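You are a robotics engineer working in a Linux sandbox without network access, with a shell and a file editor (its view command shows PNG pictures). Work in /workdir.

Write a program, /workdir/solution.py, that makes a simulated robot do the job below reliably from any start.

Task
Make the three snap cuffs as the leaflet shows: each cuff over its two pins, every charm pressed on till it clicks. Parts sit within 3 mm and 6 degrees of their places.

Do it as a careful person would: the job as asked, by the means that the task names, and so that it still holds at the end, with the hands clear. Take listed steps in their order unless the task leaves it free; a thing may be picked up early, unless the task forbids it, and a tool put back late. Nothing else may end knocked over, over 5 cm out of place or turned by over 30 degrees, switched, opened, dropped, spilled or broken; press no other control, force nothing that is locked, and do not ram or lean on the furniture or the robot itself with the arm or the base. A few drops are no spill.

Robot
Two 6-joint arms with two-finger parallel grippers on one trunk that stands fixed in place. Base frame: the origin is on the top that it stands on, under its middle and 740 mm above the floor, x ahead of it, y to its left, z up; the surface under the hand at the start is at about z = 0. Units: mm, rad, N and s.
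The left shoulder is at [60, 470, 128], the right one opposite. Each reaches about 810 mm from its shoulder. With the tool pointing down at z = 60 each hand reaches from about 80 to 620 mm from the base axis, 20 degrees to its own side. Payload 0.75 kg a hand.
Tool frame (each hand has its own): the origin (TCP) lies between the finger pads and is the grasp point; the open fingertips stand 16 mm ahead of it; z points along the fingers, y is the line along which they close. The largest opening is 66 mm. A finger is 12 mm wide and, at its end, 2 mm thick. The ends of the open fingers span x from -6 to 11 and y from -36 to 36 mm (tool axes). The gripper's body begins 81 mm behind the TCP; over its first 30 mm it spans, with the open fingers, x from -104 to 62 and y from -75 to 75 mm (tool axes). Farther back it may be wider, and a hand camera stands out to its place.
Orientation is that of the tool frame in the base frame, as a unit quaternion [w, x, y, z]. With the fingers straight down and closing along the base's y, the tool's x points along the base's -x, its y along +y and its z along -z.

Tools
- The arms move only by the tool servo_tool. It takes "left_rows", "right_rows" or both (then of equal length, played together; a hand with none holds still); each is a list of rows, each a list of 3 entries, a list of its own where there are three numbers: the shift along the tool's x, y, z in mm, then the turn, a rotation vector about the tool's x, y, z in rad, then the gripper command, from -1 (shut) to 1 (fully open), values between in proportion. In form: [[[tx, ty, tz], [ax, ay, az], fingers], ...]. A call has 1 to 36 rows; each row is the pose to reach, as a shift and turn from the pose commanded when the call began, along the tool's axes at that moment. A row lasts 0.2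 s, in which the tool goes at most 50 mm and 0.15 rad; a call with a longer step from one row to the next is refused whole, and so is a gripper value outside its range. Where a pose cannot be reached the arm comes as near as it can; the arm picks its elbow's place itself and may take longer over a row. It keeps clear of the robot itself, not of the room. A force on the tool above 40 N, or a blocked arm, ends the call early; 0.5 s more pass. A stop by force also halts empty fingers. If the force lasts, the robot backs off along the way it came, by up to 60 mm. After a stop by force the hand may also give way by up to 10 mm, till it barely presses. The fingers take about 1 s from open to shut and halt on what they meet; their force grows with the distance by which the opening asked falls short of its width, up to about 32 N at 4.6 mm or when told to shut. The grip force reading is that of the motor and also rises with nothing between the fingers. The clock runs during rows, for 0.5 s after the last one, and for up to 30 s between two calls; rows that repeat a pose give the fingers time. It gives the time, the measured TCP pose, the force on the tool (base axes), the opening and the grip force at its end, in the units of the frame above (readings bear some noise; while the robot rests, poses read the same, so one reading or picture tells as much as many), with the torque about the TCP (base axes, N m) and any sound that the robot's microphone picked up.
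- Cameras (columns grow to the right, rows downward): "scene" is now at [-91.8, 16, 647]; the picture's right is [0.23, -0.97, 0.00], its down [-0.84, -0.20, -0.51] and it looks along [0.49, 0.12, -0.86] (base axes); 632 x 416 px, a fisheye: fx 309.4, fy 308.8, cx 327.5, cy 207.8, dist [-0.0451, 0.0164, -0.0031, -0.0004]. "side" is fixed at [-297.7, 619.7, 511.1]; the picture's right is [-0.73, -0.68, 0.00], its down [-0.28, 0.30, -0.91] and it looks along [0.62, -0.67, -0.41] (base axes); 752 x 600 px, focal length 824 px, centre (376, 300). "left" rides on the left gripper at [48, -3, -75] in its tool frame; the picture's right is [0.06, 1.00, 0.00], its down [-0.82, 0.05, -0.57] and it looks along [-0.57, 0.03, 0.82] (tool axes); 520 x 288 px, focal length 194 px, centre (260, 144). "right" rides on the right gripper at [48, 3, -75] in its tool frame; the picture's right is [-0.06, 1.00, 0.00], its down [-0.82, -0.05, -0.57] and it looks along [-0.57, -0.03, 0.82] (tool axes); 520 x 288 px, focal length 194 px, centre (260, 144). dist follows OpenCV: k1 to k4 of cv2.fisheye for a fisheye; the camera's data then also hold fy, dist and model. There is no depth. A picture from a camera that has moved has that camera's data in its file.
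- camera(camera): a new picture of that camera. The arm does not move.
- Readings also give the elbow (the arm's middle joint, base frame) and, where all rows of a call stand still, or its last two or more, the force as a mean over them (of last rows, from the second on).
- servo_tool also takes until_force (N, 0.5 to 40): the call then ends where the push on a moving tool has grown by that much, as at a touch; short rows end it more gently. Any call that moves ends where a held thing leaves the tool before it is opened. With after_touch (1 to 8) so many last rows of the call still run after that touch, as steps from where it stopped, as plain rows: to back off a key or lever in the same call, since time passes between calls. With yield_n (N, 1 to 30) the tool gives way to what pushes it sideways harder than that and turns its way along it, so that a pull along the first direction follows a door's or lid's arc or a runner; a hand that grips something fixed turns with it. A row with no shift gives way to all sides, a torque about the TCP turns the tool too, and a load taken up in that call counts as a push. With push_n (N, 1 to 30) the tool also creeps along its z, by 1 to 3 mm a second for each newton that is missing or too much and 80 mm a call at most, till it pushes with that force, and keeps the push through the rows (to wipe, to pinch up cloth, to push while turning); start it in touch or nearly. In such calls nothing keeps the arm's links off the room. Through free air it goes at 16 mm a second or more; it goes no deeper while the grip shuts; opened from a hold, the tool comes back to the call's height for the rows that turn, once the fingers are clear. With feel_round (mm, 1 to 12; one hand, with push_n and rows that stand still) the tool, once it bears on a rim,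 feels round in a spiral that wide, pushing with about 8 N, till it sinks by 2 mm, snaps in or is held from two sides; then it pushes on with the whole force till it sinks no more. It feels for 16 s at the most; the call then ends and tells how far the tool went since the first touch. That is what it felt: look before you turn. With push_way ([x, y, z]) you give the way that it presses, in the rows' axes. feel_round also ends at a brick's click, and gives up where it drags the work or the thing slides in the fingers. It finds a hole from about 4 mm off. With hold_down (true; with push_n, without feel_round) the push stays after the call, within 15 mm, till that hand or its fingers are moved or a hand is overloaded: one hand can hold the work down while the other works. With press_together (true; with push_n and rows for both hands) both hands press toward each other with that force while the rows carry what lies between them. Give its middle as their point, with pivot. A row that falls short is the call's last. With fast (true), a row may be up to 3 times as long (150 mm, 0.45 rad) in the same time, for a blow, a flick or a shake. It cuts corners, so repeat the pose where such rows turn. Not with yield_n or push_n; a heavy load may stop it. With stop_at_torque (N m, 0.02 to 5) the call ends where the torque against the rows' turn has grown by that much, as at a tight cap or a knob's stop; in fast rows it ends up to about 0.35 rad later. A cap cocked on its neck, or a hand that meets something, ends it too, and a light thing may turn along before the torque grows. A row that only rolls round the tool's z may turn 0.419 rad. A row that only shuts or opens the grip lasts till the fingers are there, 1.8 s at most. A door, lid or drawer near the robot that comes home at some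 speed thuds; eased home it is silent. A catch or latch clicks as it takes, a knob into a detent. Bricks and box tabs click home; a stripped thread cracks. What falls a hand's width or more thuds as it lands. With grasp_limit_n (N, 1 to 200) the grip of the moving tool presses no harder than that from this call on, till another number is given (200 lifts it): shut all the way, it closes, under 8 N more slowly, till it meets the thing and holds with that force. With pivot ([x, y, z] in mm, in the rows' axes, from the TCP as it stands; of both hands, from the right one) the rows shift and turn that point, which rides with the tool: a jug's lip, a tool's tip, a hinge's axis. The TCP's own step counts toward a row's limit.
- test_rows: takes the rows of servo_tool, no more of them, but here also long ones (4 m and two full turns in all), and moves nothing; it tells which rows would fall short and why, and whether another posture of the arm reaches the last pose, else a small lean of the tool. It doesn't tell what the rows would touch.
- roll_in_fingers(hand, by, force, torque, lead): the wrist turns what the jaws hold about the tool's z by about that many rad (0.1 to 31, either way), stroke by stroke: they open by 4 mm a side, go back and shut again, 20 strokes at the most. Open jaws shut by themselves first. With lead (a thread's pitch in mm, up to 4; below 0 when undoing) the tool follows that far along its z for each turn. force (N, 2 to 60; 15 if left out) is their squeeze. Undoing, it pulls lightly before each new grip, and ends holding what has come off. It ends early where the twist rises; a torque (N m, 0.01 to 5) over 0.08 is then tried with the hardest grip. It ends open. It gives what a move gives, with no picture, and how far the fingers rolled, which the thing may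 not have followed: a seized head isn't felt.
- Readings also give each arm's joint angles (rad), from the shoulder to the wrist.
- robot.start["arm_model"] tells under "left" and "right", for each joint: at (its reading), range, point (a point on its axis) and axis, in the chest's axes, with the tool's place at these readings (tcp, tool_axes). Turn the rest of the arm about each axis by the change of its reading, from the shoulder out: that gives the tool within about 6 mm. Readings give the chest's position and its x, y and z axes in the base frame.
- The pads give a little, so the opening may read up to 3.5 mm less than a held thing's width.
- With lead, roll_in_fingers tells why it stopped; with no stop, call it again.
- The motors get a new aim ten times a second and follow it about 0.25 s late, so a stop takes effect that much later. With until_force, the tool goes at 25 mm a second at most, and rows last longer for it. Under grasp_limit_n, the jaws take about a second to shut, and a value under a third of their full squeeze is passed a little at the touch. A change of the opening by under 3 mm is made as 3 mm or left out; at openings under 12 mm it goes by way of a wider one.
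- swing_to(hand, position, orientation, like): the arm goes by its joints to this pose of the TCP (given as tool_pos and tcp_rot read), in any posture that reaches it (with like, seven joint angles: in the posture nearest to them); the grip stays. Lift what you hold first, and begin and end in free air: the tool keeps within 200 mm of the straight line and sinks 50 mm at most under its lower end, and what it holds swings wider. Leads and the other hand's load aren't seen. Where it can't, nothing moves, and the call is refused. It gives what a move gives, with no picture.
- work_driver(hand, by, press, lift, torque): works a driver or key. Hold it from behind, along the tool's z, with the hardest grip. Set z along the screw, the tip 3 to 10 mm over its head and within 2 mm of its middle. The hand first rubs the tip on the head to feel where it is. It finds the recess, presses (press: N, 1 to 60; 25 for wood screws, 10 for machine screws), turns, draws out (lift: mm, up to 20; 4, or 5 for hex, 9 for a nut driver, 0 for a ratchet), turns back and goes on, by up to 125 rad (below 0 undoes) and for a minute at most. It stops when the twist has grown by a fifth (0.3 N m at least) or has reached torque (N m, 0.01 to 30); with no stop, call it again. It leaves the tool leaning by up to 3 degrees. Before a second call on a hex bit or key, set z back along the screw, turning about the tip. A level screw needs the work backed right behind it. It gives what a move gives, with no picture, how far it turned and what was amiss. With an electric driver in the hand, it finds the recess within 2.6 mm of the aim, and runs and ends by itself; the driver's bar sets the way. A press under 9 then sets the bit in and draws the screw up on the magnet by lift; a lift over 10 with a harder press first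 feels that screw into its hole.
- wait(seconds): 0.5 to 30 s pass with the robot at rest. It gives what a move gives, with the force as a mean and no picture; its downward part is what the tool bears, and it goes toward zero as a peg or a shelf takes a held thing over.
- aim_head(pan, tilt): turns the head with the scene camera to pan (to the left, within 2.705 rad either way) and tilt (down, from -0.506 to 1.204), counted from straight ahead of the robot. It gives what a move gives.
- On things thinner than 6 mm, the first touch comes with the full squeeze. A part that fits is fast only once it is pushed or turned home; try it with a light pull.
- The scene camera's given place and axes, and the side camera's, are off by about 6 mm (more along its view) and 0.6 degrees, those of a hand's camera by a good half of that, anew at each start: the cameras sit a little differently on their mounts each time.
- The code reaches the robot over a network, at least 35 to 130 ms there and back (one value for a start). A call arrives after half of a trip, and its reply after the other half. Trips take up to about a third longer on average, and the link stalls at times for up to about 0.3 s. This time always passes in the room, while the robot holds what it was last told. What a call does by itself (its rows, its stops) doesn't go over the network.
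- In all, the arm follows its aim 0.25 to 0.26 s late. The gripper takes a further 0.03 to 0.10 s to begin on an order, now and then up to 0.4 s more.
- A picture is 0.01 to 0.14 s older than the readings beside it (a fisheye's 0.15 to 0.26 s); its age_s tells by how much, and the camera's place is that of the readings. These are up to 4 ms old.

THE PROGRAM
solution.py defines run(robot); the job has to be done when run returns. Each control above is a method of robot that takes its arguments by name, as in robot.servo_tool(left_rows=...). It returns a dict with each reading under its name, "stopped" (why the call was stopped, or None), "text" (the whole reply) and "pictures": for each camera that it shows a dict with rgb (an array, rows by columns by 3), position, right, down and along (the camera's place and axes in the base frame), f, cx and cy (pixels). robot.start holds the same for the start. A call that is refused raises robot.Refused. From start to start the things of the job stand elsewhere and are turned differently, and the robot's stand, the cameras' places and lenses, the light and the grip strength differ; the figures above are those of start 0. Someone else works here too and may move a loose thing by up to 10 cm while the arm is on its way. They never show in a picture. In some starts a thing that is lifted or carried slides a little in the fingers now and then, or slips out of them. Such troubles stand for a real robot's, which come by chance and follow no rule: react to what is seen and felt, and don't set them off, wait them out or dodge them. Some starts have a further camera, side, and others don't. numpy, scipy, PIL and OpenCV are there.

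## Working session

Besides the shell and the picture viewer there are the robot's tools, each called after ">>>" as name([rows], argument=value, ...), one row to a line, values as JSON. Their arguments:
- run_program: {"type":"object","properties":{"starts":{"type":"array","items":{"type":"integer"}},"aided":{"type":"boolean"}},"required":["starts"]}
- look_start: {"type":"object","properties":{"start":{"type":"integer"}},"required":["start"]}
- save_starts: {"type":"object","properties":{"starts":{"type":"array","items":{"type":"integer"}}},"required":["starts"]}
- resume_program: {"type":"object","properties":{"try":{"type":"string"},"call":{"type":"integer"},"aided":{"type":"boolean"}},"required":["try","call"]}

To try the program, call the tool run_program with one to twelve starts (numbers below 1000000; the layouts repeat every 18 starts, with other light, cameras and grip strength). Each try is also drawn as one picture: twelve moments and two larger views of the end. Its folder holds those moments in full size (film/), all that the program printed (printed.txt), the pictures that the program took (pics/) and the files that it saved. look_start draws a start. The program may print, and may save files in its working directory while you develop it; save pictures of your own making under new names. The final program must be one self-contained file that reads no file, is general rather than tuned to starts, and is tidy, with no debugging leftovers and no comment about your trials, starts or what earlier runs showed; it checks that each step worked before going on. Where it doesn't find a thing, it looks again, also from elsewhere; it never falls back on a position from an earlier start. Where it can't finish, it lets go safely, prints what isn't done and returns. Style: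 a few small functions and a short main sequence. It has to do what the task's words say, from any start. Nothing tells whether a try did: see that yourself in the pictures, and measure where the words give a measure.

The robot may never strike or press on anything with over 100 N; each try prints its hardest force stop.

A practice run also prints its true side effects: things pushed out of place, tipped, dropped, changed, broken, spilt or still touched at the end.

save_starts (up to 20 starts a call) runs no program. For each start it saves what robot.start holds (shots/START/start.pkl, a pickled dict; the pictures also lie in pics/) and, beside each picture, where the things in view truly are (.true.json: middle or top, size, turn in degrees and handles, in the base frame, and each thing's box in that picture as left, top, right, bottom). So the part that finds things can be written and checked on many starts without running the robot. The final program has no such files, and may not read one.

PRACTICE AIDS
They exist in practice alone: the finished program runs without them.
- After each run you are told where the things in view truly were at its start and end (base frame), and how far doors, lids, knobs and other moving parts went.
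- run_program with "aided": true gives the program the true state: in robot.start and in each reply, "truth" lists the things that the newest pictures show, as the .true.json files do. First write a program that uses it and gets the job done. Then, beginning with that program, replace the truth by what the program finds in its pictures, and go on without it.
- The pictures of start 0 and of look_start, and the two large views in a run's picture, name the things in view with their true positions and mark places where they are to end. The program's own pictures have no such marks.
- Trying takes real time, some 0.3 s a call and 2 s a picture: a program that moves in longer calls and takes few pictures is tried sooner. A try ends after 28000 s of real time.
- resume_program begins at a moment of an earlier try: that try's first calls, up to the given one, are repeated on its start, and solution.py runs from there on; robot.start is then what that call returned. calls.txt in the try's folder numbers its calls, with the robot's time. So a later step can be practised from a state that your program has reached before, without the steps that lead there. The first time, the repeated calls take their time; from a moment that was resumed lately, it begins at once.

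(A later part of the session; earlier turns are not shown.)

```bash
cd /workdir; sed -n 850,1280p solution.py
```

```text
        return hand.travel(*goals)


# ---------------------------------------------------------------- laying cuffs

def find_rings(view, colour, guess, sigma, search, places=None):
    """Pose of a cuff from its socket rings, and the share of their edges that agree."""
    points = np.concatenate([circle(x, 9, 7, 28) for x in (sockets(colour) if places is None else places)])
    return locate(view, tinted((points, RING_TINT[colour])), guess, sigma, search, halo=1)[::2]


def ends(T):
    return T, T @ pose(R=rot(UP * np.pi))


def reach_cuff(table, colour, by_ring):
    """Take a hand over a cuff; gives the hand, its grasp, and the cuff's poses here and on the pins."""
    if colour not in table.cuffs:
        raise Trouble(f"the {colour} cuff was not found")
    options = itertools.product(table.hands[::-1], (0, -12, -24, 15), ends(table.cuffs[colour]), ends(seat(table.jig, colour)))
    for hand, lean, cuff, goal in options:
        grasp = pose([sockets(colour)[1], 0, 2.7], downward(90, lean)) if by_ring else pose(-2 * UP, downward(0, lean))
        hand.width = 32 if by_ring else 40
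        outward = all(abs(wrapped(heading(T @ grasp) - np.radians(180 + hand.bearing(T[:3, 3])))) < 1.7 for T in (cuff, goal))
        if outward and hand.fits(goal @ grasp) and table.take(hand, [shifted(cuff @ grasp, UP * 55), cuff @ grasp]):
            return hand, grasp, cuff, goal
    raise Trouble(f"no hand reaches the {colour} cuff")


def pick_cuff(table, colour, by_ring):
    """Grip a cuff across its middle or, where it lies awry, by a socket ring; gives the hand and its poses in it and on the pins."""
    hand, grasp, cuff, goal = reach_cuff(table, colour, by_ring)
    for height, search in ((25, 24), (12, 8)):
        cuff, share = find_rings(hand.look(), colour, cuff, [10, 10, 8, *((0.3, 0.12) if by_ring else (0.01, 0.02)), 0.06], search)
        aim = shifted(cuff @ grasp, UP * max(0, 0.5 - (cuff @ grasp)[2, 3]))
        if share < 0.65 or not hand.fits(aim):
            raise Ungrippable(f"the {colour} cuff is not where it was seen")
        hand.settle(shifted(aim, UP * height), 1.2)
    if not (hand.descend(aim) and (14 if by_ring else 19) < hand.grip(0) < 27):
        hand.grip(32 if by_ring else 40)
        raise Ungrippable(f"the {colour} cuff was not gripped")
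    held = inv(hand.pose()) @ cuff
    hand.lift(45 - cuff[2, 3])
    return hand, held, goal


def lower_cuff(hand, colour, held, goal):
    """Line the held cuff up over its pins and lower it, feeling round for them if need be."""
    for x, y in ((0, 0), (0, 0), (1.3, 0), (-1.3, 0), (0, 1), (0, -1), (2.5, 0), (-2.5, 0), (1.3, 1), (-1.3, -1), (1.3, -1), (-1.3, 1)):
        hand.move(shifted(goal @ inv(held), UP * 16))
        if hand.read("width") < 14:
            raise Trouble(f"the {colour} cuff slipped out")
        cuff, share = find_rings(hand.look(), colour, hand.pose() @ held, [4, 1, 2, 0.02, 0.05, 0.02], 10)
        held = inv(hand.pose()) @ cuff if share > 0.6 else held
        aim = goal @ pose([x, y, 0]) @ inv(held)
        hand.settle(shifted(aim, UP * 11), 0.4, turn=0.003)
        if hand.descend(shifted(aim, UP * 0.5), 2):
            hand.descend(shifted(aim, -UP), 2)
            break
    hand.move(hand.pose(), touching=True)


def lay_cuff(table, colour):
    try:
        hand, held, goal = pick_cuff(table, colour, False)
    except Ungrippable:
        hand, held, goal = pick_cuff(table, colour, True)
    beside = [shifted(goal @ inv(held), [x, 40 * hand.sign, 25]) for x in (-40, 0)]
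    hand.move(beside[not hand.fits(beside[0])], speed=25)
    lower_cuff(hand, colour, held, goal)
    hand.grip(36)
    hand.lift(35)
    cuff, share = find_rings(hand.look(), colour, goal, [4, 4, 4, 0.01, 0.05, 0.04], 6)
    pins = [[-88, 0, 0], [88, 0, 0]]
    if share < 0.65 or (abs(apply(cuff, pins) - apply(goal, pins)) > [3, 3, 4.5]).any():
        raise Trouble(f"the {colour} cuff is not over its pins")
    table.laid.append(colour)
    table.cuffs[colour] = seat(table.jig, colour)


# ---------------------------------------------------------------- handling charms

SET_LEANS = (0, -12, -24)
WALL = np.array([0, 0, -3.5])
HOVER = pose([-3, 0, -26])


def measure_charm(table, hand, R, view, point):
    """Add views from two more sides to the one that shows a rim at the point; gives the charm, or None."""
    views, points = [view], [point]
    for shift in ([-4, 55, -42], [-4, -55, -42], [-40, 0, -42]):
        goal = pose(point, R) @ pose(shift)
        if len(views) < 3 and hand.fits(goal) and hand.travel(goal, height=0):
            view = hand.look()
            for seen in spot(view, point, 12)[:1]:
                views, points = views + [view], points + [seen[:3, 3]]
    frame, share = fit_rim(views, points, 8 if len(views) > 1 else 1)
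    lowest = 31 if norm((frame[:3, 3] - table.socket)[:2]) < 4 else 5
    if frame[2, 2] > 0.97:
        frame = pose(frame[:3, 3])
    if share < (0.52 if len(views) > 1 else 0.66) or frame[2, 3] < lowest or not table.is_free(frame[:3, 3]) or has_hole(views, frame):
        return None
    if frame[2, 3] < 12.5:
        frame[2, 3] = RIM if frame[2, 3] > 8 else RIM - 3
    return Charm(frame, colour_of(views, frame), views)


def inspect(table, point, reach=22):
    """Look closely at a place; gives the charm that lies there, or None."""
    table.charms, charm = [other for other in table.charms if other.point is not point], None
    try:
        hand, yaw, lean = table.approach(point, LEANS, lambda R: [pose(point, R) @ pose([-4, 0, -45])])
    except Unreachable:
        return None
    view = hand.look()
    for seen in [T for T in spot(view, point, reach) if table.is_free(T[:3, 3])][:2]:
        charm = charm or measure_charm(table, hand, downward(yaw, lean), view, seen[:3, 3])
    for seen in [] if charm else spot_standing(view, point, reach)[:1]:
        charm = None if table.on_jig(seen[:3, 3], 20) else Charm(seen, "on edge", [view])
    if charm:
        table.charms = [other for other in table.charms if norm(other.point[:2] - charm.point[:2]) > 16] + [charm]
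    else:
        table.blanks.append(point)
    return charm


def level_lean(axis):
    """The lean of the hand at which an axis, given in the hand's frame, stands upright."""
    return np.degrees(np.arctan2(axis[0], -axis[2]))


def grasp_pose(frame, R):
    return pose(apply(frame, WALL), R) @ pose([0, 0, 1.5])


def close_on(hand, frame, R):
    """Lower the open fingers round a charm and grip it; gives its frame in the hand, or None."""
    view, on_edge = hand.look(), frame[2, 2] < 0.5
    seen = spot(view, frame[:3, 3], 6, standing if on_edge else lying, 0.18 if on_edge else 0.45)
    if not seen:
        hand.lift(20)
        raise Trouble("a charm is no longer where it was seen")
    if not on_edge:
        seen = [pose(fit_rim([view], [seen[0][:3, 3]], 0.3, 0.5 if frame[2, 2] < 1 else 0.02)[0][:3, 3], frame)]
    goal = grasp_pose(seen[0], R)
    hand.settle(goal @ pose([0, 0, -12]), 1)
    if hand.descend(goal) and norm(hand.settle(goal, 1, 1)) < 2.5:
        if 15.5 < hand.grip(0) < 21:
            held = inv(hand.pose()) @ pose(seen[0][:3, 3], frame)
            return shifted(held, [0, -apply(held, WALL)[1], 0])
        hand.grip(32)
    hand.lift(20)
    return None


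def push_aside(table, charm, hand, R):
    """Lower the open fingers round a hemmed-in charm as far as they go, and push it along to the barer side."""
    goal, top = grasp_pose(charm.frame, R), Map(table.scene, 0)
    way = min((R[:, 1], -R[:, 1]), key=lambda way: top.clutter()[top.distance(charm.point + 55 * way) < 15].mean())
    if table.take(hand, [goal @ HOVER, goal, shifted(goal, 28 * way)]):
        hand.settle(goal @ pose([0, 0, -12]), 1)
        hand.descend(goal)
        hand.move(shifted(hand.pose(), 28 * way), speed=3, touching=True)
        hand.lift(25)


def pick(table, charm, cost=lambda hand, lean: 0):
    """Grip a charm by its wall where the fingers have most room; gives the hand and the charm's frame in it."""
    wall, tried = apply(charm.frame, WALL), []

    def trouble(hand, yaw, lean):
        places, R = finger_places(wall, yaw), downward(yaw, lean)
        axis = R.T @ charm.frame[:3, 2]
        blocked = (table.height(places) > wall[2] - 2).mean() + sum(abs(R[:, 1] @ other[:, 1]) > 0.95 for _, other in tried)
        askew = 8 * abs(axis[1]) + abs(level_lean(axis)) / 80 + 9 * (not -46.5 < level_lean(axis) < 39.5)
        return 5 * blocked + askew + crowding(charm.views, places) + cost(hand, lean)

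    for _ in range(2):
        hand, yaw, lean = table.approach(wall, LEANS, lambda R: [grasp_pose(charm.frame, R) @ T for T in (HOVER, pose())], trouble)
        hand.grip(32)
        held = close_on(hand, charm.frame, downward(yaw, lean))
        if held is not None:
            table.charms.remove(charm)
            hand.lift(25)
            return hand, held
        tried.append((hand, downward(yaw, lean)))
    if charm.point[2] < 12.5:
        push_aside(table, charm, *tried[0])
    raise Ungrippable("a charm could not be gripped")


def holding(hand):
    if not 15 < hand.read("width") < 21:
        raise Trouble("a charm slipped out")


def set_down(hand, held, wall, R, width=30):
    """Lower the held charm until the middle of its wall is at the point, and open."""
    goal = pose(wall - R @ apply(held, WALL), R)
    hand.move(shifted(goal, UP * 8))
    hand.descend(shifted(goal, -UP * 1.5), 3)
    hand.move(hand.pose(), touching=True)
    hand.grip(width)


def stage(table, hand, held, leans=()):
    """Put the held charm down flat on the bare table, where the hand can take the given leans too."""
    lean = np.clip(level_lean(held[:3, 2]), min(LEANS), max(LEANS))
    for place in table.bare_places(hand):
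        def poses(R):
            yaw = np.degrees(np.arctan2(-R[0, 1], R[1, 1]))
            return [pose(place + 5 * UP, downward(yaw, other)) @ T for other in (lean, *leans) for T in (HOVER, pose())]

        try:
            _, yaw, _ = table.approach(place, [lean], poses, hands=[hand])
        except Unreachable:
            continue
        holding(hand)
        set_down(hand, held, place + 6 * UP, downward(yaw, lean))
        hand.lift(25)
        table.charms.append(Charm(pose(place + RIM * UP)))
        return table.charms[-1], yaw
    raise Unreachable("no room to put a charm down")


def quarter_turn(hand, held, R, height):
    """Raise the held charm, lean the hand to R and set it down again; gives the middle of its wall."""
    def wall():
        return np.r_[apply(hand.pose() @ held, WALL)[:2], height]

    place = wall()
    hand.lift(14)
    set_down(hand, held, place, R, 28)
    return wall()


def turn_over(table, charm):
    """Turn a charm by two quarter turns: grip it leaning forward, set it down leaning back. Gives its place."""
    hand, held = pick(table, charm, lambda hand, lean: hand.sign)
    try:
        charm, yaw = stage(table, hand, held, (max(LEANS), min(LEANS)))
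    except Unreachable:
        return stage(table, hand, held)[0].point
    forward, back = downward(yaw, max(LEANS)), downward(yaw, min(LEANS))
    hand.width = 32
    hand.move(grasp_pose(charm.frame, forward) @ HOVER)
    held = close_on(hand, charm.frame, forward)
    if held is not None:
        wall = quarter_turn(hand, held, back, RIM)
        hand.move(shifted(hand.pose(), UP * 3), pose(wall + 3 * UP, forward))
        if not spot(hand.look(), wall, 9):
            hand.settle(grasp_pose(pose(wall - WALL), forward), 1, 1)
            if hand.grip(0) > 15:
                quarter_turn(hand, inv(hand.pose()) @ pose(wall - WALL), back, 6)
        hand.grip(32)
        hand.lift(25)
    return charm.point


def candidates(table, colour):
    """Places where a charm of this colour may lie: those known, those of a new survey, then those seen from close by."""
    for again in (False, True):
        if again:
            table.survey()
        for charm in sorted(table.charms, key=lambda c: c.unlikeness(colour)):
            if charm in table.charms and charm.unlikeness(colour) < 0.6:
                yield charm.point
    for piece, view in table.sweep():
        frames = [fit_rim([view], [T[:3, 3]], 1) for T in spot(view, piece, 22, lying, 0.5, 1.5)]
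        frames = [T for T, share in frames if share > 0.6 and not has_hole([view], T) and colour_of([view], T) in (colour, "white", "upside down")]
        for T in frames + spot_standing(view, piece, 22, 1.5):
            if table.is_free(T[:3, 3]) and all(norm(T[:2, 3] - charm.point[:2]) > 15 for charm in table.charms if charm.colour):
                yield T[:3, 3]


def face_up(table, charm):
    """Lay a charm on its back if it lies otherwise; gives the charm as it then lies, or None."""
    for _ in range(4):
        if charm and charm.colour == "upside down":
            charm = inspect(table, turn_over(table, charm), 30)
        elif charm and charm.colour == "on edge":
            charm = inspect(table, stage(table, *pick(table, charm))[0].point, 30)
    return charm


def fetch(table, colour):
    """Find a charm of this colour and have it lie face up."""
    for point in candidates(table, colour):
        with contextlib.suppress(Ungrippable):
            charm = face_up(table, inspect(table, point))
            if charm and charm.colour == colour:
                return charm
    raise Trouble(f"no {colour} charm was found")


def insert(table, hand, held, colour, index):
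    """Put the held charm's stud into a socket, if that is empty, and press; tells whether it clicked."""
    cuff, places = seat(table.jig, colour), sockets(colour)[index:]

    def over(R, height):
        return pose(apply(cuff, [places[0], 0, 13.5 + height]) - R @ held[:3, 3], R)

    _, yaw, lean = table.approach(apply(cuff, [places[0], 0, 0]), [level_lean(held[:3, 2])],
                                  lambda R: [over(R, 0) @ pose([-12, 0, -30]), over(R, -3)], hands=[hand])
    holding(hand)
    hand.clicked = False
    view = hand.look()
    cuff, _ = find_rings(view, colour, cuff, [3, 3, 0.5, 0.003, 0.003, 0.01], 6, places)
    if not has_hole([view], cuff @ pose([places[0], 0, 7])):
        stage(table, hand, held)[0].colour = CUFFS[colour][1][index]
        return False
    hand.settle(over(downward(yaw, lean), 6), 0.5)
    hand.descend(over(downward(yaw, lean), -1), 2)
    hand.press(22, 3)
    hand.grip(30)
    hand.lift(30)
    return hand.clicked


def push_home(table, charm):
    """Press a charm that lies in its socket with the fingertips; tells whether it clicked."""
    hand, yaw, lean = table.approach(charm.point, SET_LEANS, lambda R: [pose(charm.point, R) @ T for T in (HOVER, pose())],
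                                     lambda hand, yaw, lean: abs(lean) / 15)
    hand.clicked = False
    hand.grip(32)
    rim, _ = fit_rim([hand.look()], [charm.point], 0.3, 0.02)
    top = pose(rim[:3, 3] - 9 * UP, downward(yaw, lean)) @ pose([0, 0, -12.5])
    hand.grip(4)
    hand.settle(shifted(top, UP * 5), 0.5)
    hand.descend(shifted(top, -UP), 2)
    hand.press(32, 5)
    hand.lift(30)
    hand.grip(32)
    return hand.clicked


def set_charm(table, colour, index):
    name, charm, pushed = CUFFS[colour][1][index], None, False
    socket = table.socket = apply(seat(table.jig, colour), [sockets(colour)[index], 0, 14.5])
    direct = [(hand, lean) for hand in table.hands for lean in SET_LEANS
              if hand.fits(pose(socket, downward(hand.bearing(socket), lean)) @ pose([-12, 0, -26]))]
    for _ in range(8):
        if not charm or (charm.colour != name and norm((charm.point - socket)[:2]) > 20):
            charm = fetch(table, name)
        ready = charm.colour == name and charm.frame[2, 2] == 1
        pushed = ready and not pushed and norm((charm.point - socket)[:2]) < 2.5
        if pushed:
            done, place = push_home(table, Charm(pose(socket))), socket
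        else:
            steady = ready and charm.point[2] < 10
            hand, held = pick(table, charm, lambda hand, lean: 1.5 * (steady and (hand, lean) not in direct))
            if steady and any(hand is other and abs(level_lean(held[:3, 2]) - lean) < 4 for other, lean in direct):
                done, place = insert(table, hand, held, colour, index), socket
            else:
                done, place = False, stage(table, hand, held)[0].point
        if done:
            table.charms = [other for other in table.charms if norm((other.point - socket)[:2]) > 12]
            return
        charm = inspect(table, place)
    raise Trouble(f"the {name} charm did not click")


def clear_jig(table):
    """Take the charms that lie on the jig to the bare table."""
    for patch in [charm for charm in table.charms if table.on_jig(charm.point, [22, 6]) and charm.doubt < 0.2 and charm.point[2] > RIM]:
        charm = patch in table.charms and inspect(table, patch.point)
        if charm and table.on_jig(charm.point, 5) and charm.point[2] > 16:
            stage(table, *pick(table, charm))[0].colour = charm.colour


# ---------------------------------------------------------------- the job

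def prepare(table):
    if table.jig is None:
        table.survey()
    for hand in table.hands:
        table.hands[hand is table.hands[0]].park()
        if len(hand.sightings) < 3:
            calibrate(hand, table.jig)


def let_go(table):
    """Lower whatever a hand still holds until it rests, open, and take both hands out of the way."""
    for hand in table.hands:
        if hand.width == 0 and hand.read("width") > 10:
            for _ in range(30):
                if hand.pose()[2, 3] < 6 or hand.move(shifted(hand.pose(), -6 * UP), speed=3, touching=True)[2] < -4:
                    break
            hand.grip(hand.read("width") + 12)
            hand.lift(30)
        hand.park()


def persist(table, step, *arguments):
    """Do a step; after a mishap, let go, look at the table afresh and try again, less and less in the same way."""
    for attempt, pan in enumerate((0, 0, 0.25, -0.25, 0)):
        table.variety = 0.5 * max(attempt - 1, 0)
        try:
            if attempt:
                let_go(table)
                table.survey(pan)
            step(table, *arguments)
            return True
        except (Trouble, table.robot.Refused) as trouble:
            print(f"Trouble: {trouble}")
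    return False


def place_cuff(table, colour):
    clear_jig(table)
    lay_cuff(table, colour)


def run(robot):
    table, undone = Table(robot), []
    ready = persist(table, prepare)
    for colour in sorted(CUFFS, key=lambda colour: norm(gap(table.jig, table.cuffs[colour])[:2]) if colour in table.cuffs else np.inf):
        if not (ready and persist(table, place_cuff, colour)):
            undone.append(f"the {colour} cuff")
    for colour, (_, names) in CUFFS.items():
        for index, name in enumerate(names):
            if not (colour in table.laid and persist(table, set_charm, colour, index)):
                undone.append(f"the {name} charm on the {colour} cuff")
    persist(table, let_go)
    print("Not done: " + ", ".join(undone) if undone else "All three cuffs are made.")
```

>>> run_program(starts=[200,201,202,203,204,205,206,207,208,209,210,211])

```text
start 200: the program ran to its end; ended at 814 s after 545 calls; force stops 0; side effects: none; picture: runs/037_start200/film.png
truly, at the start (base frame, mm): brown leather cuff middle [466.0, 197.0, 20.0], turned 16.0 degrees; black leather cuff middle [443.0, 278.0, 20.0], turned 16.0 degrees; beige leather cuff middle [455.0, 237.0, 20.0], turned 16.0 degrees; teal snap charm middle [120.0, -271.0, 7.0], turned 133.0 degrees; yellow snap charm middle [430.0, -217.0, 7.0], turned 179.0 degrees; teal snap charm middle [195.0, -112.0, 7.0], turned -50.0 degrees; red snap charm middle [404.0, -169.0, 7.0], turned 82.0 degrees; white snap charm middle [240.0, 57.0, 19.0], turned 15.0 degrees; white snap charm middle [131.0, -54.0, 7.0], turned -30.0 degrees; red snap charm middle [254.0, -281.0, 15.0], turned -23.0 degrees; purple snap charm middle [398.0, 44.0, 7.0], turned 74.0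 degrees; green snap charm middle [254.0, -162.0, 7.0], turned -17.0 degrees; purple snap charm middle [429.0, -5.0, 7.0], turned -95.0 degrees; charm board middle [286.0, -264.0, 7.0], turned -83.0 degrees; cuff rest middle [455.0, 237.0, 8.0], turned -74.0 degrees; cuff leaflet middle [586.0, -105.0, 133.0], turned -95.0 degrees
truly, at the end (base frame, mm): brown leather cuff middle [352.0, -11.0, 24.0], turned -90.0 degrees; black leather cuff middle [305.0, -11.0, 24.0], turned -90.0 degrees; beige leather cuff middle [260.0, -9.0, 24.0], turned -90.0 degrees; teal snap charm middle [352.0, -45.0, 31.0], turned 117.0 degrees; yellow snap charm middle [352.0, -11.0, 31.0], turned -142.0 degrees; teal snap charm middle [352.0, 23.0, 31.0], turned -45.0 degrees; red snap charm middle [305.0, 40.0, 31.0], turned 105.0 degrees; white snap charm middle [305.0, -28.0, 31.0], turned -44.0 degrees; white snap charm middle [305.0, 6.0, 31.0], turned 50.0 degrees; red snap charm middle [305.0, -62.0, 31.0], turned 28.0 degrees; purple snap charm middle [259.0, 25.0, 31.0], turned 43.0 degrees; green snap charm middle [260.0, -9.0, 31.0], turned -8.0 degrees; purple snap charm middle [260.0, -43.0, 31.0], turned -70.0 degrees; blue letter bead middle [291.0, 426.0, 15.0], turned -90.0 degrees; red letter bead middle [291.0, 502.0, 15.0], turned -90.0 degrees; purple letter bead middle [253.0, 464.0, 15.0], turned -90.0 degrees
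All three cuffs are made.

start 201: the program ran to its end; ended at 905 s after 627 calls; force stops 0; side effects: none; picture: runs/037_start201/film.png
truly, at the start (base frame, mm): brown leather cuff middle [393.0, 197.0, 20.0], turned -9.0 degrees; black leather cuff middle [406.0, 280.0, 20.0], turned -9.0 degrees; beige leather cuff middle [399.0, 239.0, 20.0], turned -9.0 degrees; teal snap charm middle [462.0, -96.0, 7.0], turned -110.0 degrees; yellow snap charm middle [409.0, -184.0, 7.0], turned -25.0 degrees; teal snap charm middle [404.0, -363.0, 8.0], turned 107.0 degrees; red snap charm middle [201.0, 24.0, 7.0], turned -82.0 degrees; white snap charm middle [186.0, -216.0, 7.0], turned 124.0 degrees; white snap charm middle [292.0, -321.0, 15.0], turned -128.0 degrees; red snap charm middle [68.0, -162.0, 7.0], turned -33.0 degrees; purple snap charm middle [213.0, -129.0, 7.0], turned 84.0 degrees; green snap charm middle [387.0, -288.0, 15.0], turned -128.0 degrees; purple snap charm middle [467.0, -221.0, 7.0], turned -122.0 degrees; charm board middle [327.0, -291.0, 7.0], turned -99.0 degrees; cuff rest middle [399.0, 239.0, 8.0], turned -99.0 degrees; cuff leaflet middle [615.0, -91.0, 133.0], turned -94.0 degrees
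truly, at the end (base frame, mm): brown leather cuff middle [351.0, -10.0, 24.0], turned -90.0 degrees; black leather cuff middle [305.0, -9.0, 24.0], turned -90.0 degrees; beige leather cuff middle [258.0, -10.0, 24.0], turned -90.0 degrees; teal snap charm middle [351.0, -44.0, 31.0], turned -97.0 degrees; yellow snap charm middle [351.0, -10.0, 31.0], turned -7.0 degrees; teal snap charm middle [351.0, 24.0, 31.0], turned -146.0 degrees; red snap charm middle [305.0, 42.0, 31.0], turned -61.0 degrees; white snap charm middle [306.0, -26.0, 31.0], turned 150.0 degrees; white snap charm middle [305.0, 8.0, 31.0], turned -37.0 degrees; red snap charm middle [306.0, -60.0, 31.0], turned -106.0 degrees; purple snap charm middle [258.0, -44.0, 31.0], turned 112.0 degrees; green snap charm middle [258.0, -10.0, 31.0], turned -100.0 degrees; purple snap charm middle [258.0, 24.0, 31.0], turned -88.0 degrees; red letter bead middle [291.0, 502.0, 15.0], turned -90.0 degrees; blue letter bead middle [291.0, 426.0, 15.0], turned -90.0 degrees; pink letter bead middle [367.0, 426.0, 15.0], turned -90.0 degrees
Trouble: a charm is no longer where it was seen
All three cuffs are made.

start 202: the program ran to its end; ended at 995 s after 689 calls; force stops 0; side effects: none; picture: runs/037_start202/film.png
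truly, at the start (base frame, mm): brown leather cuff middle [324.0, 172.0, 20.0], turned -16.0 degrees; black leather cuff middle [347.0, 252.0, 20.0], turned -16.0 degrees; beige leather cuff middle [336.0, 212.0, 20.0], turned -16.0 degrees; teal snap charm middle [407.0, -18.0, 7.0], turned -116.0 degrees; yellow snap charm middle [179.0, -102.0, 7.0], turned -38.0 degrees; teal snap charm middle [328.0, -213.0, 7.0], turned -71.0 degrees; red snap charm middle [436.0, -374.0, 7.0], turned 178.0 degrees; white snap charm middle [68.0, -265.0, 7.0], turned -63.0 degrees; white snap charm middle [395.0, -201.0, 7.0], turned 42.0 degrees; red snap charm middle [195.0, 14.0, 7.0], turned -177.0 degrees; purple snap charm middle [384.0, -366.0, 7.0], turned -64.0 degrees; green snap charm middle [265.0, -146.0, 15.0], turned 96.0 degrees; purple snap charm middle [211.0, -15.0, 7.0], turned 48.0 degrees; cuff rest middle [336.0, 212.0, 8.0], turned -106.0 degrees; charm board middle [206.0, -221.0, 7.0], turned -78.0 degrees; cuff leaflet middle [610.0, -87.0, 133.0], turned -96.0 degrees
truly, at the end (base frame, mm): brown leather cuff middle [351.0, -10.0, 24.0], turned -90.0 degrees; black leather cuff middle [304.0, -11.0, 24.0], turned -90.0 degrees; beige leather cuff middle [258.0, -11.0, 24.0], turned -90.0 degrees; teal snap charm middle [351.0, 24.0, 31.0], turned -107.0 degrees; yellow snap charm middle [351.0, -10.0, 31.0], turned -20.0 degrees; teal snap charm middle [351.0, -44.0, 31.0], turned -58.0 degrees; red snap charm middle [304.0, 40.0, 31.0], turned -132.0 degrees; white snap charm middle [304.0, 6.0, 31.0], turned 67.0 degrees; red snap charm middle [304.0, -62.0, 31.0], turned 163.0 degrees; purple snap charm middle [258.0, 23.0, 31.0], turned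 -11.0 degrees; green snap charm middle [258.0, -11.0, 31.0], turned 90.0 degrees; purple snap charm middle [259.0, -45.0, 31.0], turned 168.0 degrees; red letter bead middle [291.0, 502.0, 15.0], turned -90.0 degrees; blue letter bead middle [291.0, 426.0, 15.0], turned -90.0 degrees; purple letter bead middle [253.0, 464.0, 15.0], turned -90.0 degrees; bead peg board middle [310.0, 445.0, 6.0], turned -90.0 degrees
All three cuffs are made.

start 203: the program ran to its end; ended at 874 s after 593 calls; force stops 0; side effects: none; picture: runs/037_start203/film.png
truly, at the start (base frame, mm): brown leather cuff middle [241.0, 123.0, 20.0], turned 19.0 degrees; black leather cuff middle [214.0, 203.0, 20.0], turned 19.0 degrees; beige leather cuff middle [228.0, 163.0, 20.0], turned 19.0 degrees; teal snap charm middle [232.0, -33.0, 19.0], turned -32.0 degrees; yellow snap charm middle [405.0, -97.0, 7.0], turned -145.0 degrees; teal snap charm middle [301.0, -419.0, 7.0], turned 37.0 degrees; red snap charm middle [95.0, -158.0, 7.0], turned -46.0 degrees; white snap charm middle [98.0, -78.0, 7.0], turned 60.0 degrees; white snap charm middle [388.0, 68.0, 7.0], turned 15.0 degrees; red snap charm middle [144.0, -87.0, 7.0], turned 132.0 degrees; purple snap charm middle [234.0, -426.0, 7.0], turned -155.0 degrees; green snap charm middle [282.0, -146.0, 19.0], turned 1.0 degrees; purple snap charm middle [215.0, -472.0, 7.0], turned 2.0 degrees; pen leaflet middle [539.0, 600.0, 133.0], turned -90.0 degrees; black round bead middle [317.0, 452.0, 15.0], turned 90.0 degrees; black round bead middle [279.0, 452.0, 15.0], turned 90.0 degrees
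truly, at the end (base frame, mm): brown leather cuff middle [300.0, -61.0, 24.0], turned -90.0 degrees; black leather cuff middle [255.0, -61.0, 24.0], turned -90.0 degrees; beige leather cuff middle [210.0, -60.0, 24.0], turned -90.0 degrees; teal snap charm middle [300.0, -95.0, 31.0], turned -113.0 degrees; yellow snap charm middle [300.0, -61.0, 31.0], turned -118.0 degrees; teal snap charm middle [300.0, -27.0, 31.0], turned 82.0 degrees; red snap charm middle [255.0, -112.0, 31.0], turned -99.0 degrees; white snap charm middle [255.0, -78.0, 31.0], turned -9.0 degrees; white snap charm middle [255.0, -44.0, 31.0], turned 8.0 degrees; red snap charm middle [255.0, -10.0, 31.0], turned 88.0 degrees; purple snap charm middle [210.0, -26.0, 31.0], turned -101.0 degrees; green snap charm middle [210.0, -60.0, 31.0], turned 89.0 degrees; purple snap charm middle [210.0, -94.0, 31.0], turned 69.0 degrees; black round bead middle [317.0, 452.0, 15.0], turned 90.0 degrees; black round bead middle [279.0, 452.0, 15.0], turned 90.0 degrees; white round bead middle [279.0, 414.0, 15.0], turned 90.0 degrees
All three cuffs are made.

start 204: the program ran to its end; ended at 1007 s after 691 calls; force stops 0; side effects: none; picture: runs/037_start204/film.png
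truly, at the start (base frame, mm): brown leather cuff middle [398.0, 206.0, 20.0], turned 7.0 degrees; black leather cuff middle [388.0, 289.0, 20.0], turned 7.0 degrees; beige leather cuff middle [393.0, 248.0, 20.0], turned 7.0 degrees; teal snap charm middle [426.0, -301.0, 8.0], turned -44.0 degrees; yellow snap charm middle [132.0, -70.0, 7.0], turned -62.0 degrees; teal snap charm middle [480.0, -131.0, 7.0], turned 110.0 degrees; red snap charm middle [475.0, -273.0, 7.0], turned 138.0 degrees; white snap charm middle [434.0, -25.0, 7.0], turned 113.0 degrees; white snap charm middle [188.0, 118.0, 7.0], turned 0.0 degrees; red snap charm middle [135.0, -242.0, 7.0], turned 6.0 degrees; purple snap charm middle [171.0, -353.0, 7.0], turned -43.0 degrees; green snap charm middle [466.0, -176.0, 7.0], turned 112.0 degrees; purple snap charm middle [197.0, -172.0, 7.0], turned -153.0 degrees; charm board middle [334.0, -254.0, 7.0], turned -84.0 degrees; cuff rest middle [393.0, 248.0, 8.0], turned -83.0 degrees; cuff leaflet middle [624.0, -31.0, 133.0], turned -92.0 degrees
truly, at the end (base frame, mm): brown leather cuff middle [350.0, -10.0, 24.0], turned -90.0 degrees; black leather cuff middle [306.0, -10.0, 24.0], turned -90.0 degrees; beige leather cuff middle [259.0, -11.0, 24.0], turned -90.0 degrees; teal snap charm middle [350.0, 24.0, 31.0], turned 47.0 degrees; yellow snap charm middle [350.0, -10.0, 31.0], turned -106.0 degrees; teal snap charm middle [350.0, -44.0, 31.0], turned 131.0 degrees; red snap charm middle [475.0, -273.0, 7.0], turned 138.0 degrees; white snap charm middle [452.0, -12.0, 7.0], turned 114.0 degrees; white snap charm middle [306.0, -27.0, 31.0], turned 9.0 degrees; red snap charm middle [306.0, -61.0, 31.0], turned -13.0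 degrees; purple snap charm middle [259.0, 23.0, 31.0], turned -33.0 degrees; green snap charm middle [259.0, -11.0, 31.0], turned 145.0 degrees; purple snap charm middle [259.0, -45.0, 31.0], turned -136.0 degrees; red letter bead middle [291.0, 502.0, 15.0], turned -90.0 degrees; purple letter bead middle [253.0, 464.0, 15.0], turned -90.0 degrees; green letter bead middle [253.0, 426.0, 15.0], turned -90.0 degrees
Trouble: the brown cuff is not over its pins
Trouble: a charm could not be gripped
Trouble: the left hand cannot reach [467.   7.  66.]
Trouble: the left hand cannot reach [467.   7.  66.]
Trouble: the left hand cannot reach [467.   7.  66.]
Trouble: the left hand cannot reach [467.   7.  66.]
Trouble: the left hand cannot reach [467.   7.  66.]
Trouble: the left hand cannot reach [467.   7.  66.]
Trouble: the left hand cannot reach [467.   7.  66.]
Trouble: the left hand cannot reach [467.   7.  66.]
Trouble: the left hand cannot reach [467.   7.  66.]
Not done: the white charm on the black cuff, the red charm on the black cuff

start 205: the program ran to its end; ended at 2832 s after 1867 calls; force stops 0; side effects: none; picture: runs/037_start205/film.png
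truly, at the start (base frame, mm): brown leather cuff middle [297.0, 181.0, 20.0], turned -20.0 degrees; black leather cuff middle [325.0, 260.0, 20.0], turned -20.0 degrees; beige leather cuff middle [311.0, 220.0, 20.0], turned -20.0 degrees; teal snap charm middle [323.0, -370.0, 7.0], turned -2.0 degrees; yellow snap charm middle [490.0, -306.0, 7.0], turned 83.0 degrees; teal snap charm middle [103.0, 24.0, 7.0], turned 53.0 degrees; red snap charm middle [325.0, -138.0, 7.0], turned 134.0 degrees; white snap charm middle [437.0, -116.0, 7.0], turned -18.0 degrees; white snap charm middle [179.0, -78.0, 7.0], turned -70.0 degrees; red snap charm middle [67.0, -132.0, 7.0], turned 48.0 degrees; purple snap charm middle [416.0, 76.0, 7.0], turned 118.0 degrees; green snap charm middle [429.0, -196.0, 7.0], turned -11.0 degrees; purple snap charm middle [460.0, 10.0, 7.0], turned -74.0 degrees; cuff rest middle [311.0, 220.0, 8.0], turned -110.0 degrees; cuff leaflet middle [625.0, 10.0, 133.0], turned -80.0 degrees; charm board middle [328.0, -250.0, 7.0], turned -86.0 degrees
truly, at the end (base frame, mm): brown leather cuff middle [351.0, -11.0, 24.0], turned -90.0 degrees; black leather cuff middle [306.0, -11.0, 24.0], turned -90.0 degrees; beige leather cuff middle [258.0, -11.0, 24.0], turned -90.0 degrees; teal snap charm middle [351.0, 23.0, 31.0], turned 39.0 degrees; yellow snap charm middle [351.0, -11.0, 31.0], turned 129.0 degrees; teal snap charm middle [350.0, -45.0, 31.0], turned 122.0 degrees; red snap charm middle [321.0, -156.0, 9.0], turned -98.0 degrees; white snap charm middle [306.0, -28.0, 31.0], turned 0.0 degrees; white snap charm middle [306.0, 6.0, 31.0], turned -79.0 degrees; red snap charm middle [306.0, -62.0, 31.0], turned -43.0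 degrees; purple snap charm middle [258.0, -45.0, 31.0], turned 97.0 degrees; green snap charm middle [258.0, -11.0, 31.0], turned -22.0 degrees; purple snap charm middle [258.0, 23.0, 31.0], turned -65.0 degrees; red letter bead middle [291.0, 502.0, 15.0], turned -90.0 degrees; blue letter bead middle [291.0, 426.0, 15.0], turned -90.0 degrees; purple letter bead middle [253.0, 464.0, 15.0], turned -90.0 degrees
Trouble: a thing slipped out of the right hand
Trouble: no red charm was found
Trouble: a charm is no longer where it was seen
Trouble: no red charm was found
Trouble: no red charm was found
Not done: the red charm on the black cuff

start 206: the program ran to its end; ended at 1043 s after 738 calls; force stops 0; side effects: none; picture: runs/037_start206/film.png
truly, at the start (base frame, mm): brown leather cuff middle [232.0, 203.0, 20.0], turned -9.0 degrees; black leather cuff middle [246.0, 286.0, 20.0], turned -9.0 degrees; beige leather cuff middle [239.0, 244.0, 20.0], turned -9.0 degrees; teal snap charm middle [312.0, -338.0, 7.0], turned 169.0 degrees; yellow snap charm middle [482.0, -368.0, 7.0], turned -82.0 degrees; teal snap charm middle [449.0, -111.0, 7.0], turned 180.0 degrees; red snap charm middle [74.0, -298.0, 7.0], turned -12.0 degrees; white snap charm middle [158.0, 37.0, 7.0], turned 144.0 degrees; white snap charm middle [405.0, -134.0, 7.0], turned -60.0 degrees; red snap charm middle [59.0, -149.0, 7.0], turned 145.0 degrees; purple snap charm middle [188.0, -67.0, 7.0], turned -70.0 degrees; green snap charm middle [324.0, -91.0, 19.0], turned -151.0 degrees; purple snap charm middle [361.0, -274.0, 15.0], turned 130.0 degrees; black round bead middle [367.0, 502.0, 15.0], turned 90.0 degrees; pink letter bead middle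 [367.0, 426.0, 15.0], turned -90.0 degrees; white round bead middle [329.0, 464.0, 15.0], turned 90.0 degrees
truly, at the end (base frame, mm): brown leather cuff middle [351.0, -11.0, 24.0], turned -90.0 degrees; black leather cuff middle [305.0, -10.0, 24.0], turned -90.0 degrees; beige leather cuff middle [258.0, -11.0, 24.0], turned -90.0 degrees; teal snap charm middle [351.0, 23.0, 31.0], turned 165.0 degrees; yellow snap charm middle [351.0, -11.0, 31.0], turned -41.0 degrees; teal snap charm middle [351.0, -45.0, 31.0], turned -169.0 degrees; red snap charm middle [305.0, -61.0, 31.0], turned -142.0 degrees; white snap charm middle [305.0, -27.0, 31.0], turned 171.0 degrees; white snap charm middle [305.0, 7.0, 31.0], turned -42.0 degrees; red snap charm middle [305.0, 41.0, 31.0], turned 59.0 degrees; purple snap charm middle [258.0, 23.0, 31.0], turned -73.0 degrees; green snap charm middle [258.0, -11.0, 31.0], turned -78.0 degrees; purple snap charm middle [258.0, -45.0, 31.0], turned 144.0 degrees; white round bead middle [329.0, 464.0, 15.0], turned 90.0 degrees; blue letter bead middle [291.0, 426.0, 15.0], turned -90.0 degrees; black round bead middle [329.0, 502.0, 15.0], turned 90.0 degrees
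Trouble: a charm is no longer where it was seen
Trouble: a charm is no longer where it was seen
All three cuffs are made.

start 207: the program ran to its end; ended at 1181 s after 748 calls; force stops 0; side effects: none; picture: runs/037_start207/film.png
truly, at the start (base frame, mm): brown leather cuff middle [292.0, 197.0, 20.0], turned -5.0 degrees; black leather cuff middle [299.0, 280.0, 20.0], turned -5.0 degrees; beige leather cuff middle [296.0, 238.0, 20.0], turned -5.0 degrees; teal snap charm middle [425.0, -6.0, 7.0], turned -48.0 degrees; yellow snap charm middle [158.0, -124.0, 7.0], turned 122.0 degrees; teal snap charm middle [498.0, -161.0, 7.0], turned 83.0 degrees; red snap charm middle [288.0, -156.0, 7.0], turned 77.0 degrees; white snap charm middle [216.0, 66.0, 7.0], turned -157.0 degrees; white snap charm middle [401.0, -111.0, 7.0], turned -19.0 degrees; red snap charm middle [370.0, 14.0, 19.0], turned 138.0 degrees; purple snap charm middle [424.0, -261.0, 7.0], turned 38.0 degrees; green snap charm middle [160.0, -307.0, 7.0], turned 132.0 degrees; purple snap charm middle [173.0, -358.0, 7.0], turned 168.0 degrees; charm board middle [310.0, -245.0, 7.0], turned -90.0 degrees; cuff rest middle [296.0, 238.0, 8.0], turned -95.0 degrees; cuff leaflet middle [588.0, 112.0, 133.0], turned -80.0 degrees
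truly, at the end (base frame, mm): brown leather cuff middle [351.0, -10.0, 24.0], turned -90.0 degrees; black leather cuff middle [304.0, -9.0, 24.0], turned -90.0 degrees; beige leather cuff middle [260.0, -11.0, 24.0], turned -90.0 degrees; teal snap charm middle [351.0, -44.0, 31.0], turned -50.0 degrees; yellow snap charm middle [351.0, -10.0, 31.0], turned 104.0 degrees; teal snap charm middle [351.0, 24.0, 31.0], turned 63.0 degrees; red snap charm middle [304.0, -60.0, 31.0], turned -104.0 degrees; white snap charm middle [304.0, -26.0, 31.0], turned 149.0 degrees; white snap charm middle [304.0, 8.0, 31.0], turned -10.0 degrees; red snap charm middle [304.0, 42.0, 31.0], turned 76.0 degrees; purple snap charm middle [260.0, 23.0, 31.0], turned 78.0 degrees; green snap charm middle [260.0, -11.0, 31.0], turned 138.0 degrees; purple snap charm middle [260.0, -45.0, 31.0], turned -178.0 degrees; blue letter bead middle [291.0, 426.0, 15.0], turned -90.0 degrees; red letter bead middle [291.0, 502.0, 15.0], turned -90.0 degrees; purple letter bead middle [253.0, 464.0, 15.0], turned -90.0 degrees
All three cuffs are made.

start 208: the program ran to its end; ended at 929 s after 607 calls; force stops 0; side effects: none; picture: runs/037_start208/film.png
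truly, at the start (base frame, mm): brown leather cuff middle [361.0, 200.0, 20.0], turned -12.0 degrees; black leather cuff middle [379.0, 282.0, 20.0], turned -12.0 degrees; beige leather cuff middle [370.0, 241.0, 20.0], turned -12.0 degrees; teal snap charm middle [435.0, -186.0, 7.0], turned -118.0 degrees; yellow snap charm middle [120.0, -216.0, 7.0], turned 38.0 degrees; teal snap charm middle [369.0, -381.0, 7.0], turned -169.0 degrees; red snap charm middle [319.0, -182.0, 15.0], turned 121.0 degrees; white snap charm middle [420.0, -226.0, 7.0], turned 9.0 degrees; white snap charm middle [153.0, -94.0, 7.0], turned 144.0 degrees; red snap charm middle [209.0, 75.0, 7.0], turned -15.0 degrees; purple snap charm middle [453.0, -286.0, 7.0], turned 70.0 degrees; green snap charm middle [425.0, -22.0, 7.0], turned -50.0 degrees; purple snap charm middle [141.0, -139.0, 7.0], turned 135.0 degrees; charm board middle [306.0, -231.0, 7.0], turned -94.0 degrees; cuff rest middle [370.0, 241.0, 8.0], turned -102.0 degrees; cuff leaflet middle [614.0, -56.0, 133.0], turned -80.0 degrees
truly, at the end (base frame, mm): brown leather cuff middle [351.0, -10.0, 24.0], turned -90.0 degrees; black leather cuff middle [304.0, -9.0, 24.0], turned -90.0 degrees; beige leather cuff middle [258.0, -11.0, 24.0], turned -90.0 degrees; teal snap charm middle [351.0, 24.0, 31.0], turned -79.0 degrees; yellow snap charm middle [351.0, -10.0, 31.0], turned 8.0 degrees; teal snap charm middle [351.0, -44.0, 31.0], turned -129.0 degrees; red snap charm middle [304.0, -60.0, 31.0], turned -149.0 degrees; white snap charm middle [304.0, 8.0, 31.0], turned 38.0 degrees; white snap charm middle [304.0, -26.0, 31.0], turned 160.0 degrees; red snap charm middle [305.0, 42.0, 31.0], turned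 -42.0 degrees; purple snap charm middle [258.0, 23.0, 31.0], turned 113.0 degrees; green snap charm middle [258.0, -11.0, 31.0], turned -35.0 degrees; purple snap charm middle [259.0, -45.0, 31.0], turned -176.0 degrees; teal round bead middle [291.0, 464.0, 15.0], turned 90.0 degrees; red letter bead middle [291.0, 502.0, 15.0], turned -90.0 degrees; white round bead middle [329.0, 464.0, 15.0], turned 90.0 degrees
All three cuffs are made.

start 209: the program ran to its end; ended at 977 s after 662 calls; force stops 0; side effects: none; picture: runs/037_start209/film.png
truly, at the start (base frame, mm): brown leather cuff middle [310.0, 207.0, 20.0], turned 10.0 degrees; black leather cuff middle [295.0, 290.0, 20.0], turned 10.0 degrees; beige leather cuff middle [302.0, 248.0, 20.0], turned 10.0 degrees; teal snap charm middle [354.0, -331.0, 7.0], turned 133.0 degrees; yellow snap charm middle [214.0, -88.0, 7.0], turned -137.0 degrees; teal snap charm middle [408.0, -105.0, 7.0], turned -104.0 degrees; red snap charm middle [330.0, -29.0, 19.0], turned 137.0 degrees; white snap charm middle [147.0, -94.0, 7.0], turned -24.0 degrees; white snap charm middle [414.0, 29.0, 7.0], turned -143.0 degrees; red snap charm middle [118.0, -146.0, 7.0], turned 173.0 degrees; purple snap charm middle [275.0, -249.0, 15.0], turned -81.0 degrees; green snap charm middle [183.0, -177.0, 7.0], turned 44.0 degrees; purple snap charm middle [154.0, -309.0, 7.0], turned -56.0 degrees; black round bead middle [367.0, 502.0, 15.0], turned 90.0 degrees; pink letter bead middle [367.0, 426.0, 15.0], turned -90.0 degrees; white round bead middle [329.0, 464.0, 15.0], turned 90.0 degrees
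truly, at the end (base frame, mm): brown leather cuff middle [351.0, -10.0, 24.0], turned -90.0 degrees; black leather cuff middle [304.0, -10.0, 24.0], turned -90.0 degrees; beige leather cuff middle [258.0, -10.0, 24.0], turned -90.0 degrees; teal snap charm middle [351.0, -44.0, 31.0], turned 162.0 degrees; yellow snap charm middle [351.0, -10.0, 31.0], turned -103.0 degrees; teal snap charm middle [351.0, 24.0, 31.0], turned -91.0 degrees; red snap charm middle [304.0, 41.0, 31.0], turned -128.0 degrees; white snap charm middle [304.0, -27.0, 31.0], turned -11.0 degrees; white snap charm middle [304.0, 7.0, 31.0], turned -134.0 degrees; red snap charm middle [304.0, -61.0, 31.0], turned 126.0 degrees; purple snap charm middle [258.0, 24.0, 31.0], turned -43.0 degrees; green snap charm middle [258.0, -10.0, 31.0], turned 44.0 degrees; purple snap charm middle [258.0, -44.0, 31.0], turned -36.0 degrees; teal round bead middle [291.0, 464.0, 15.0], turned 90.0 degrees; white round bead middle [329.0, 464.0, 15.0], turned 90.0 degrees; red letter bead middle [291.0, 502.0, 15.0], turned -90.0 degrees
Trouble: a thing slipped out of the left hand
All three cuffs are made.

start 210: the program ran to its end; ended at 1347 s after 898 calls; force stops 0; side effects: none; picture: runs/037_start210/film.png
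truly, at the start (base frame, mm): brown leather cuff middle [243.0, 187.0, 20.0], turned -20.0 degrees; black leather cuff middle [271.0, 266.0, 20.0], turned -20.0 degrees; beige leather cuff middle [257.0, 227.0, 20.0], turned -20.0 degrees; teal snap charm middle [193.0, -320.0, 7.0], turned -168.0 degrees; yellow snap charm middle [254.0, -255.0, 7.0], turned 80.0 degrees; teal snap charm middle [352.0, -233.0, 15.0], turned 7.0 degrees; red snap charm middle [441.0, -83.0, 7.0], turned 133.0 degrees; white snap charm middle [147.0, -136.0, 7.0], turned 39.0 degrees; white snap charm middle [238.0, -95.0, 19.0], turned 118.0 degrees; red snap charm middle [442.0, 33.0, 7.0], turned 1.0 degrees; purple snap charm middle [476.0, -275.0, 7.0], turned -82.0 degrees; green snap charm middle [124.0, -54.0, 7.0], turned 145.0 degrees; purple snap charm middle [437.0, -157.0, 7.0], turned 133.0 degrees; cuff rest middle [257.0, 227.0, 8.0], turned -110.0 degrees; charm board middle [370.0, -261.0, 7.0], turned -98.0 degrees; cuff leaflet middle [616.0, -120.0, 133.0], turned -86.0 degrees
truly, at the end (base frame, mm): brown leather cuff middle [350.0, -11.0, 24.0], turned -90.0 degrees; black leather cuff middle [304.0, -10.0, 24.0], turned -90.0 degrees; beige leather cuff middle [259.0, -10.0, 24.0], turned -90.0 degrees; teal snap charm middle [350.0, -45.0, 31.0], turned -138.0 degrees; yellow snap charm middle [350.0, -11.0, 31.0], turned 91.0 degrees; teal snap charm middle [350.0, 23.0, 31.0], turned 31.0 degrees; red snap charm middle [304.0, -61.0, 31.0], turned 132.0 degrees; white snap charm middle [304.0, 7.0, 31.0], turned 56.0 degrees; white snap charm middle [304.0, -27.0, 31.0], turned -155.0 degrees; red snap charm middle [304.0, 41.0, 31.0], turned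 22.0 degrees; purple snap charm middle [258.0, 24.0, 31.0], turned -141.0 degrees; green snap charm middle [259.0, -10.0, 31.0], turned 41.0 degrees; purple snap charm middle [259.0, -44.0, 31.0], turned 143.0 degrees; red letter bead middle [291.0, 502.0, 15.0], turned -90.0 degrees; purple letter bead middle [253.0, 464.0, 15.0], turned -90.0 degrees; blue letter bead middle [291.0, 426.0, 15.0], turned -90.0 degrees
Trouble: a charm is no longer where it was seen
Trouble: a charm is no longer where it was seen
All three cuffs are made.

start 211: the program ran to its end; ended at 859 s after 564 calls; force stops 0; side effects: none; picture: runs/037_start211/film.png
truly, at the start (base frame, mm): brown leather cuff middle [308.0, 223.0, 20.0], turned 13.0 degrees; black leather cuff middle [289.0, 305.0, 20.0], turned 13.0 degrees; beige leather cuff middle [298.0, 264.0, 20.0], turned 13.0 degrees; teal snap charm middle [212.0, 3.0, 7.0], turned 173.0 degrees; yellow snap charm middle [92.0, -245.0, 7.0], turned -117.0 degrees; teal snap charm middle [313.0, -236.0, 15.0], turned -59.0 degrees; red snap charm middle [510.0, -236.0, 7.0], turned -4.0 degrees; white snap charm middle [475.0, -320.0, 7.0], turned -105.0 degrees; white snap charm middle [459.0, -203.0, 7.0], turned 125.0 degrees; red snap charm middle [429.0, 120.0, 7.0], turned -15.0 degrees; purple snap charm middle [108.0, -199.0, 7.0], turned 74.0 degrees; green snap charm middle [332.0, 23.0, 19.0], turned -103.0 degrees; purple snap charm middle [432.0, 26.0, 7.0], turned 96.0 degrees; cuff rest middle [298.0, 264.0, 8.0], turned -77.0 degrees; charm board middle [310.0, -245.0, 7.0], turned -90.0 degrees; cuff leaflet middle [583.0, 51.0, 133.0], turned -96.0 degrees
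truly, at the end (base frame, mm): brown leather cuff middle [351.0, -11.0, 24.0], turned -90.0 degrees; black leather cuff middle [306.0, -10.0, 24.0], turned -90.0 degrees; beige leather cuff middle [258.0, -9.0, 24.0], turned -90.0 degrees; teal snap charm middle [351.0, -45.0, 31.0], turned -159.0 degrees; yellow snap charm middle [351.0, -11.0, 31.0], turned -169.0 degrees; teal snap charm middle [351.0, 23.0, 31.0], turned 16.0 degrees; red snap charm middle [306.0, 41.0, 31.0], turned 33.0 degrees; white snap charm middle [306.0, -27.0, 31.0], turned -70.0 degrees; white snap charm middle [306.0, 7.0, 31.0], turned -162.0 degrees; red snap charm middle [306.0, -61.0, 31.0], turned -37.0 degrees; purple snap charm middle [258.0, -43.0, 31.0], turned 47.0 degrees; green snap charm middle [258.0, -9.0, 31.0], turned -172.0 degrees; purple snap charm middle [259.0, 25.0, 31.0], turned 79.0 degrees; teal round bead middle [291.0, 464.0, 15.0], turned 90.0 degrees; blue letter bead middle [291.0, 426.0, 15.0], turned -90.0 degrees; red letter bead middle [291.0, 502.0, 15.0], turned -90.0 degrees
All three cuffs are made.
```

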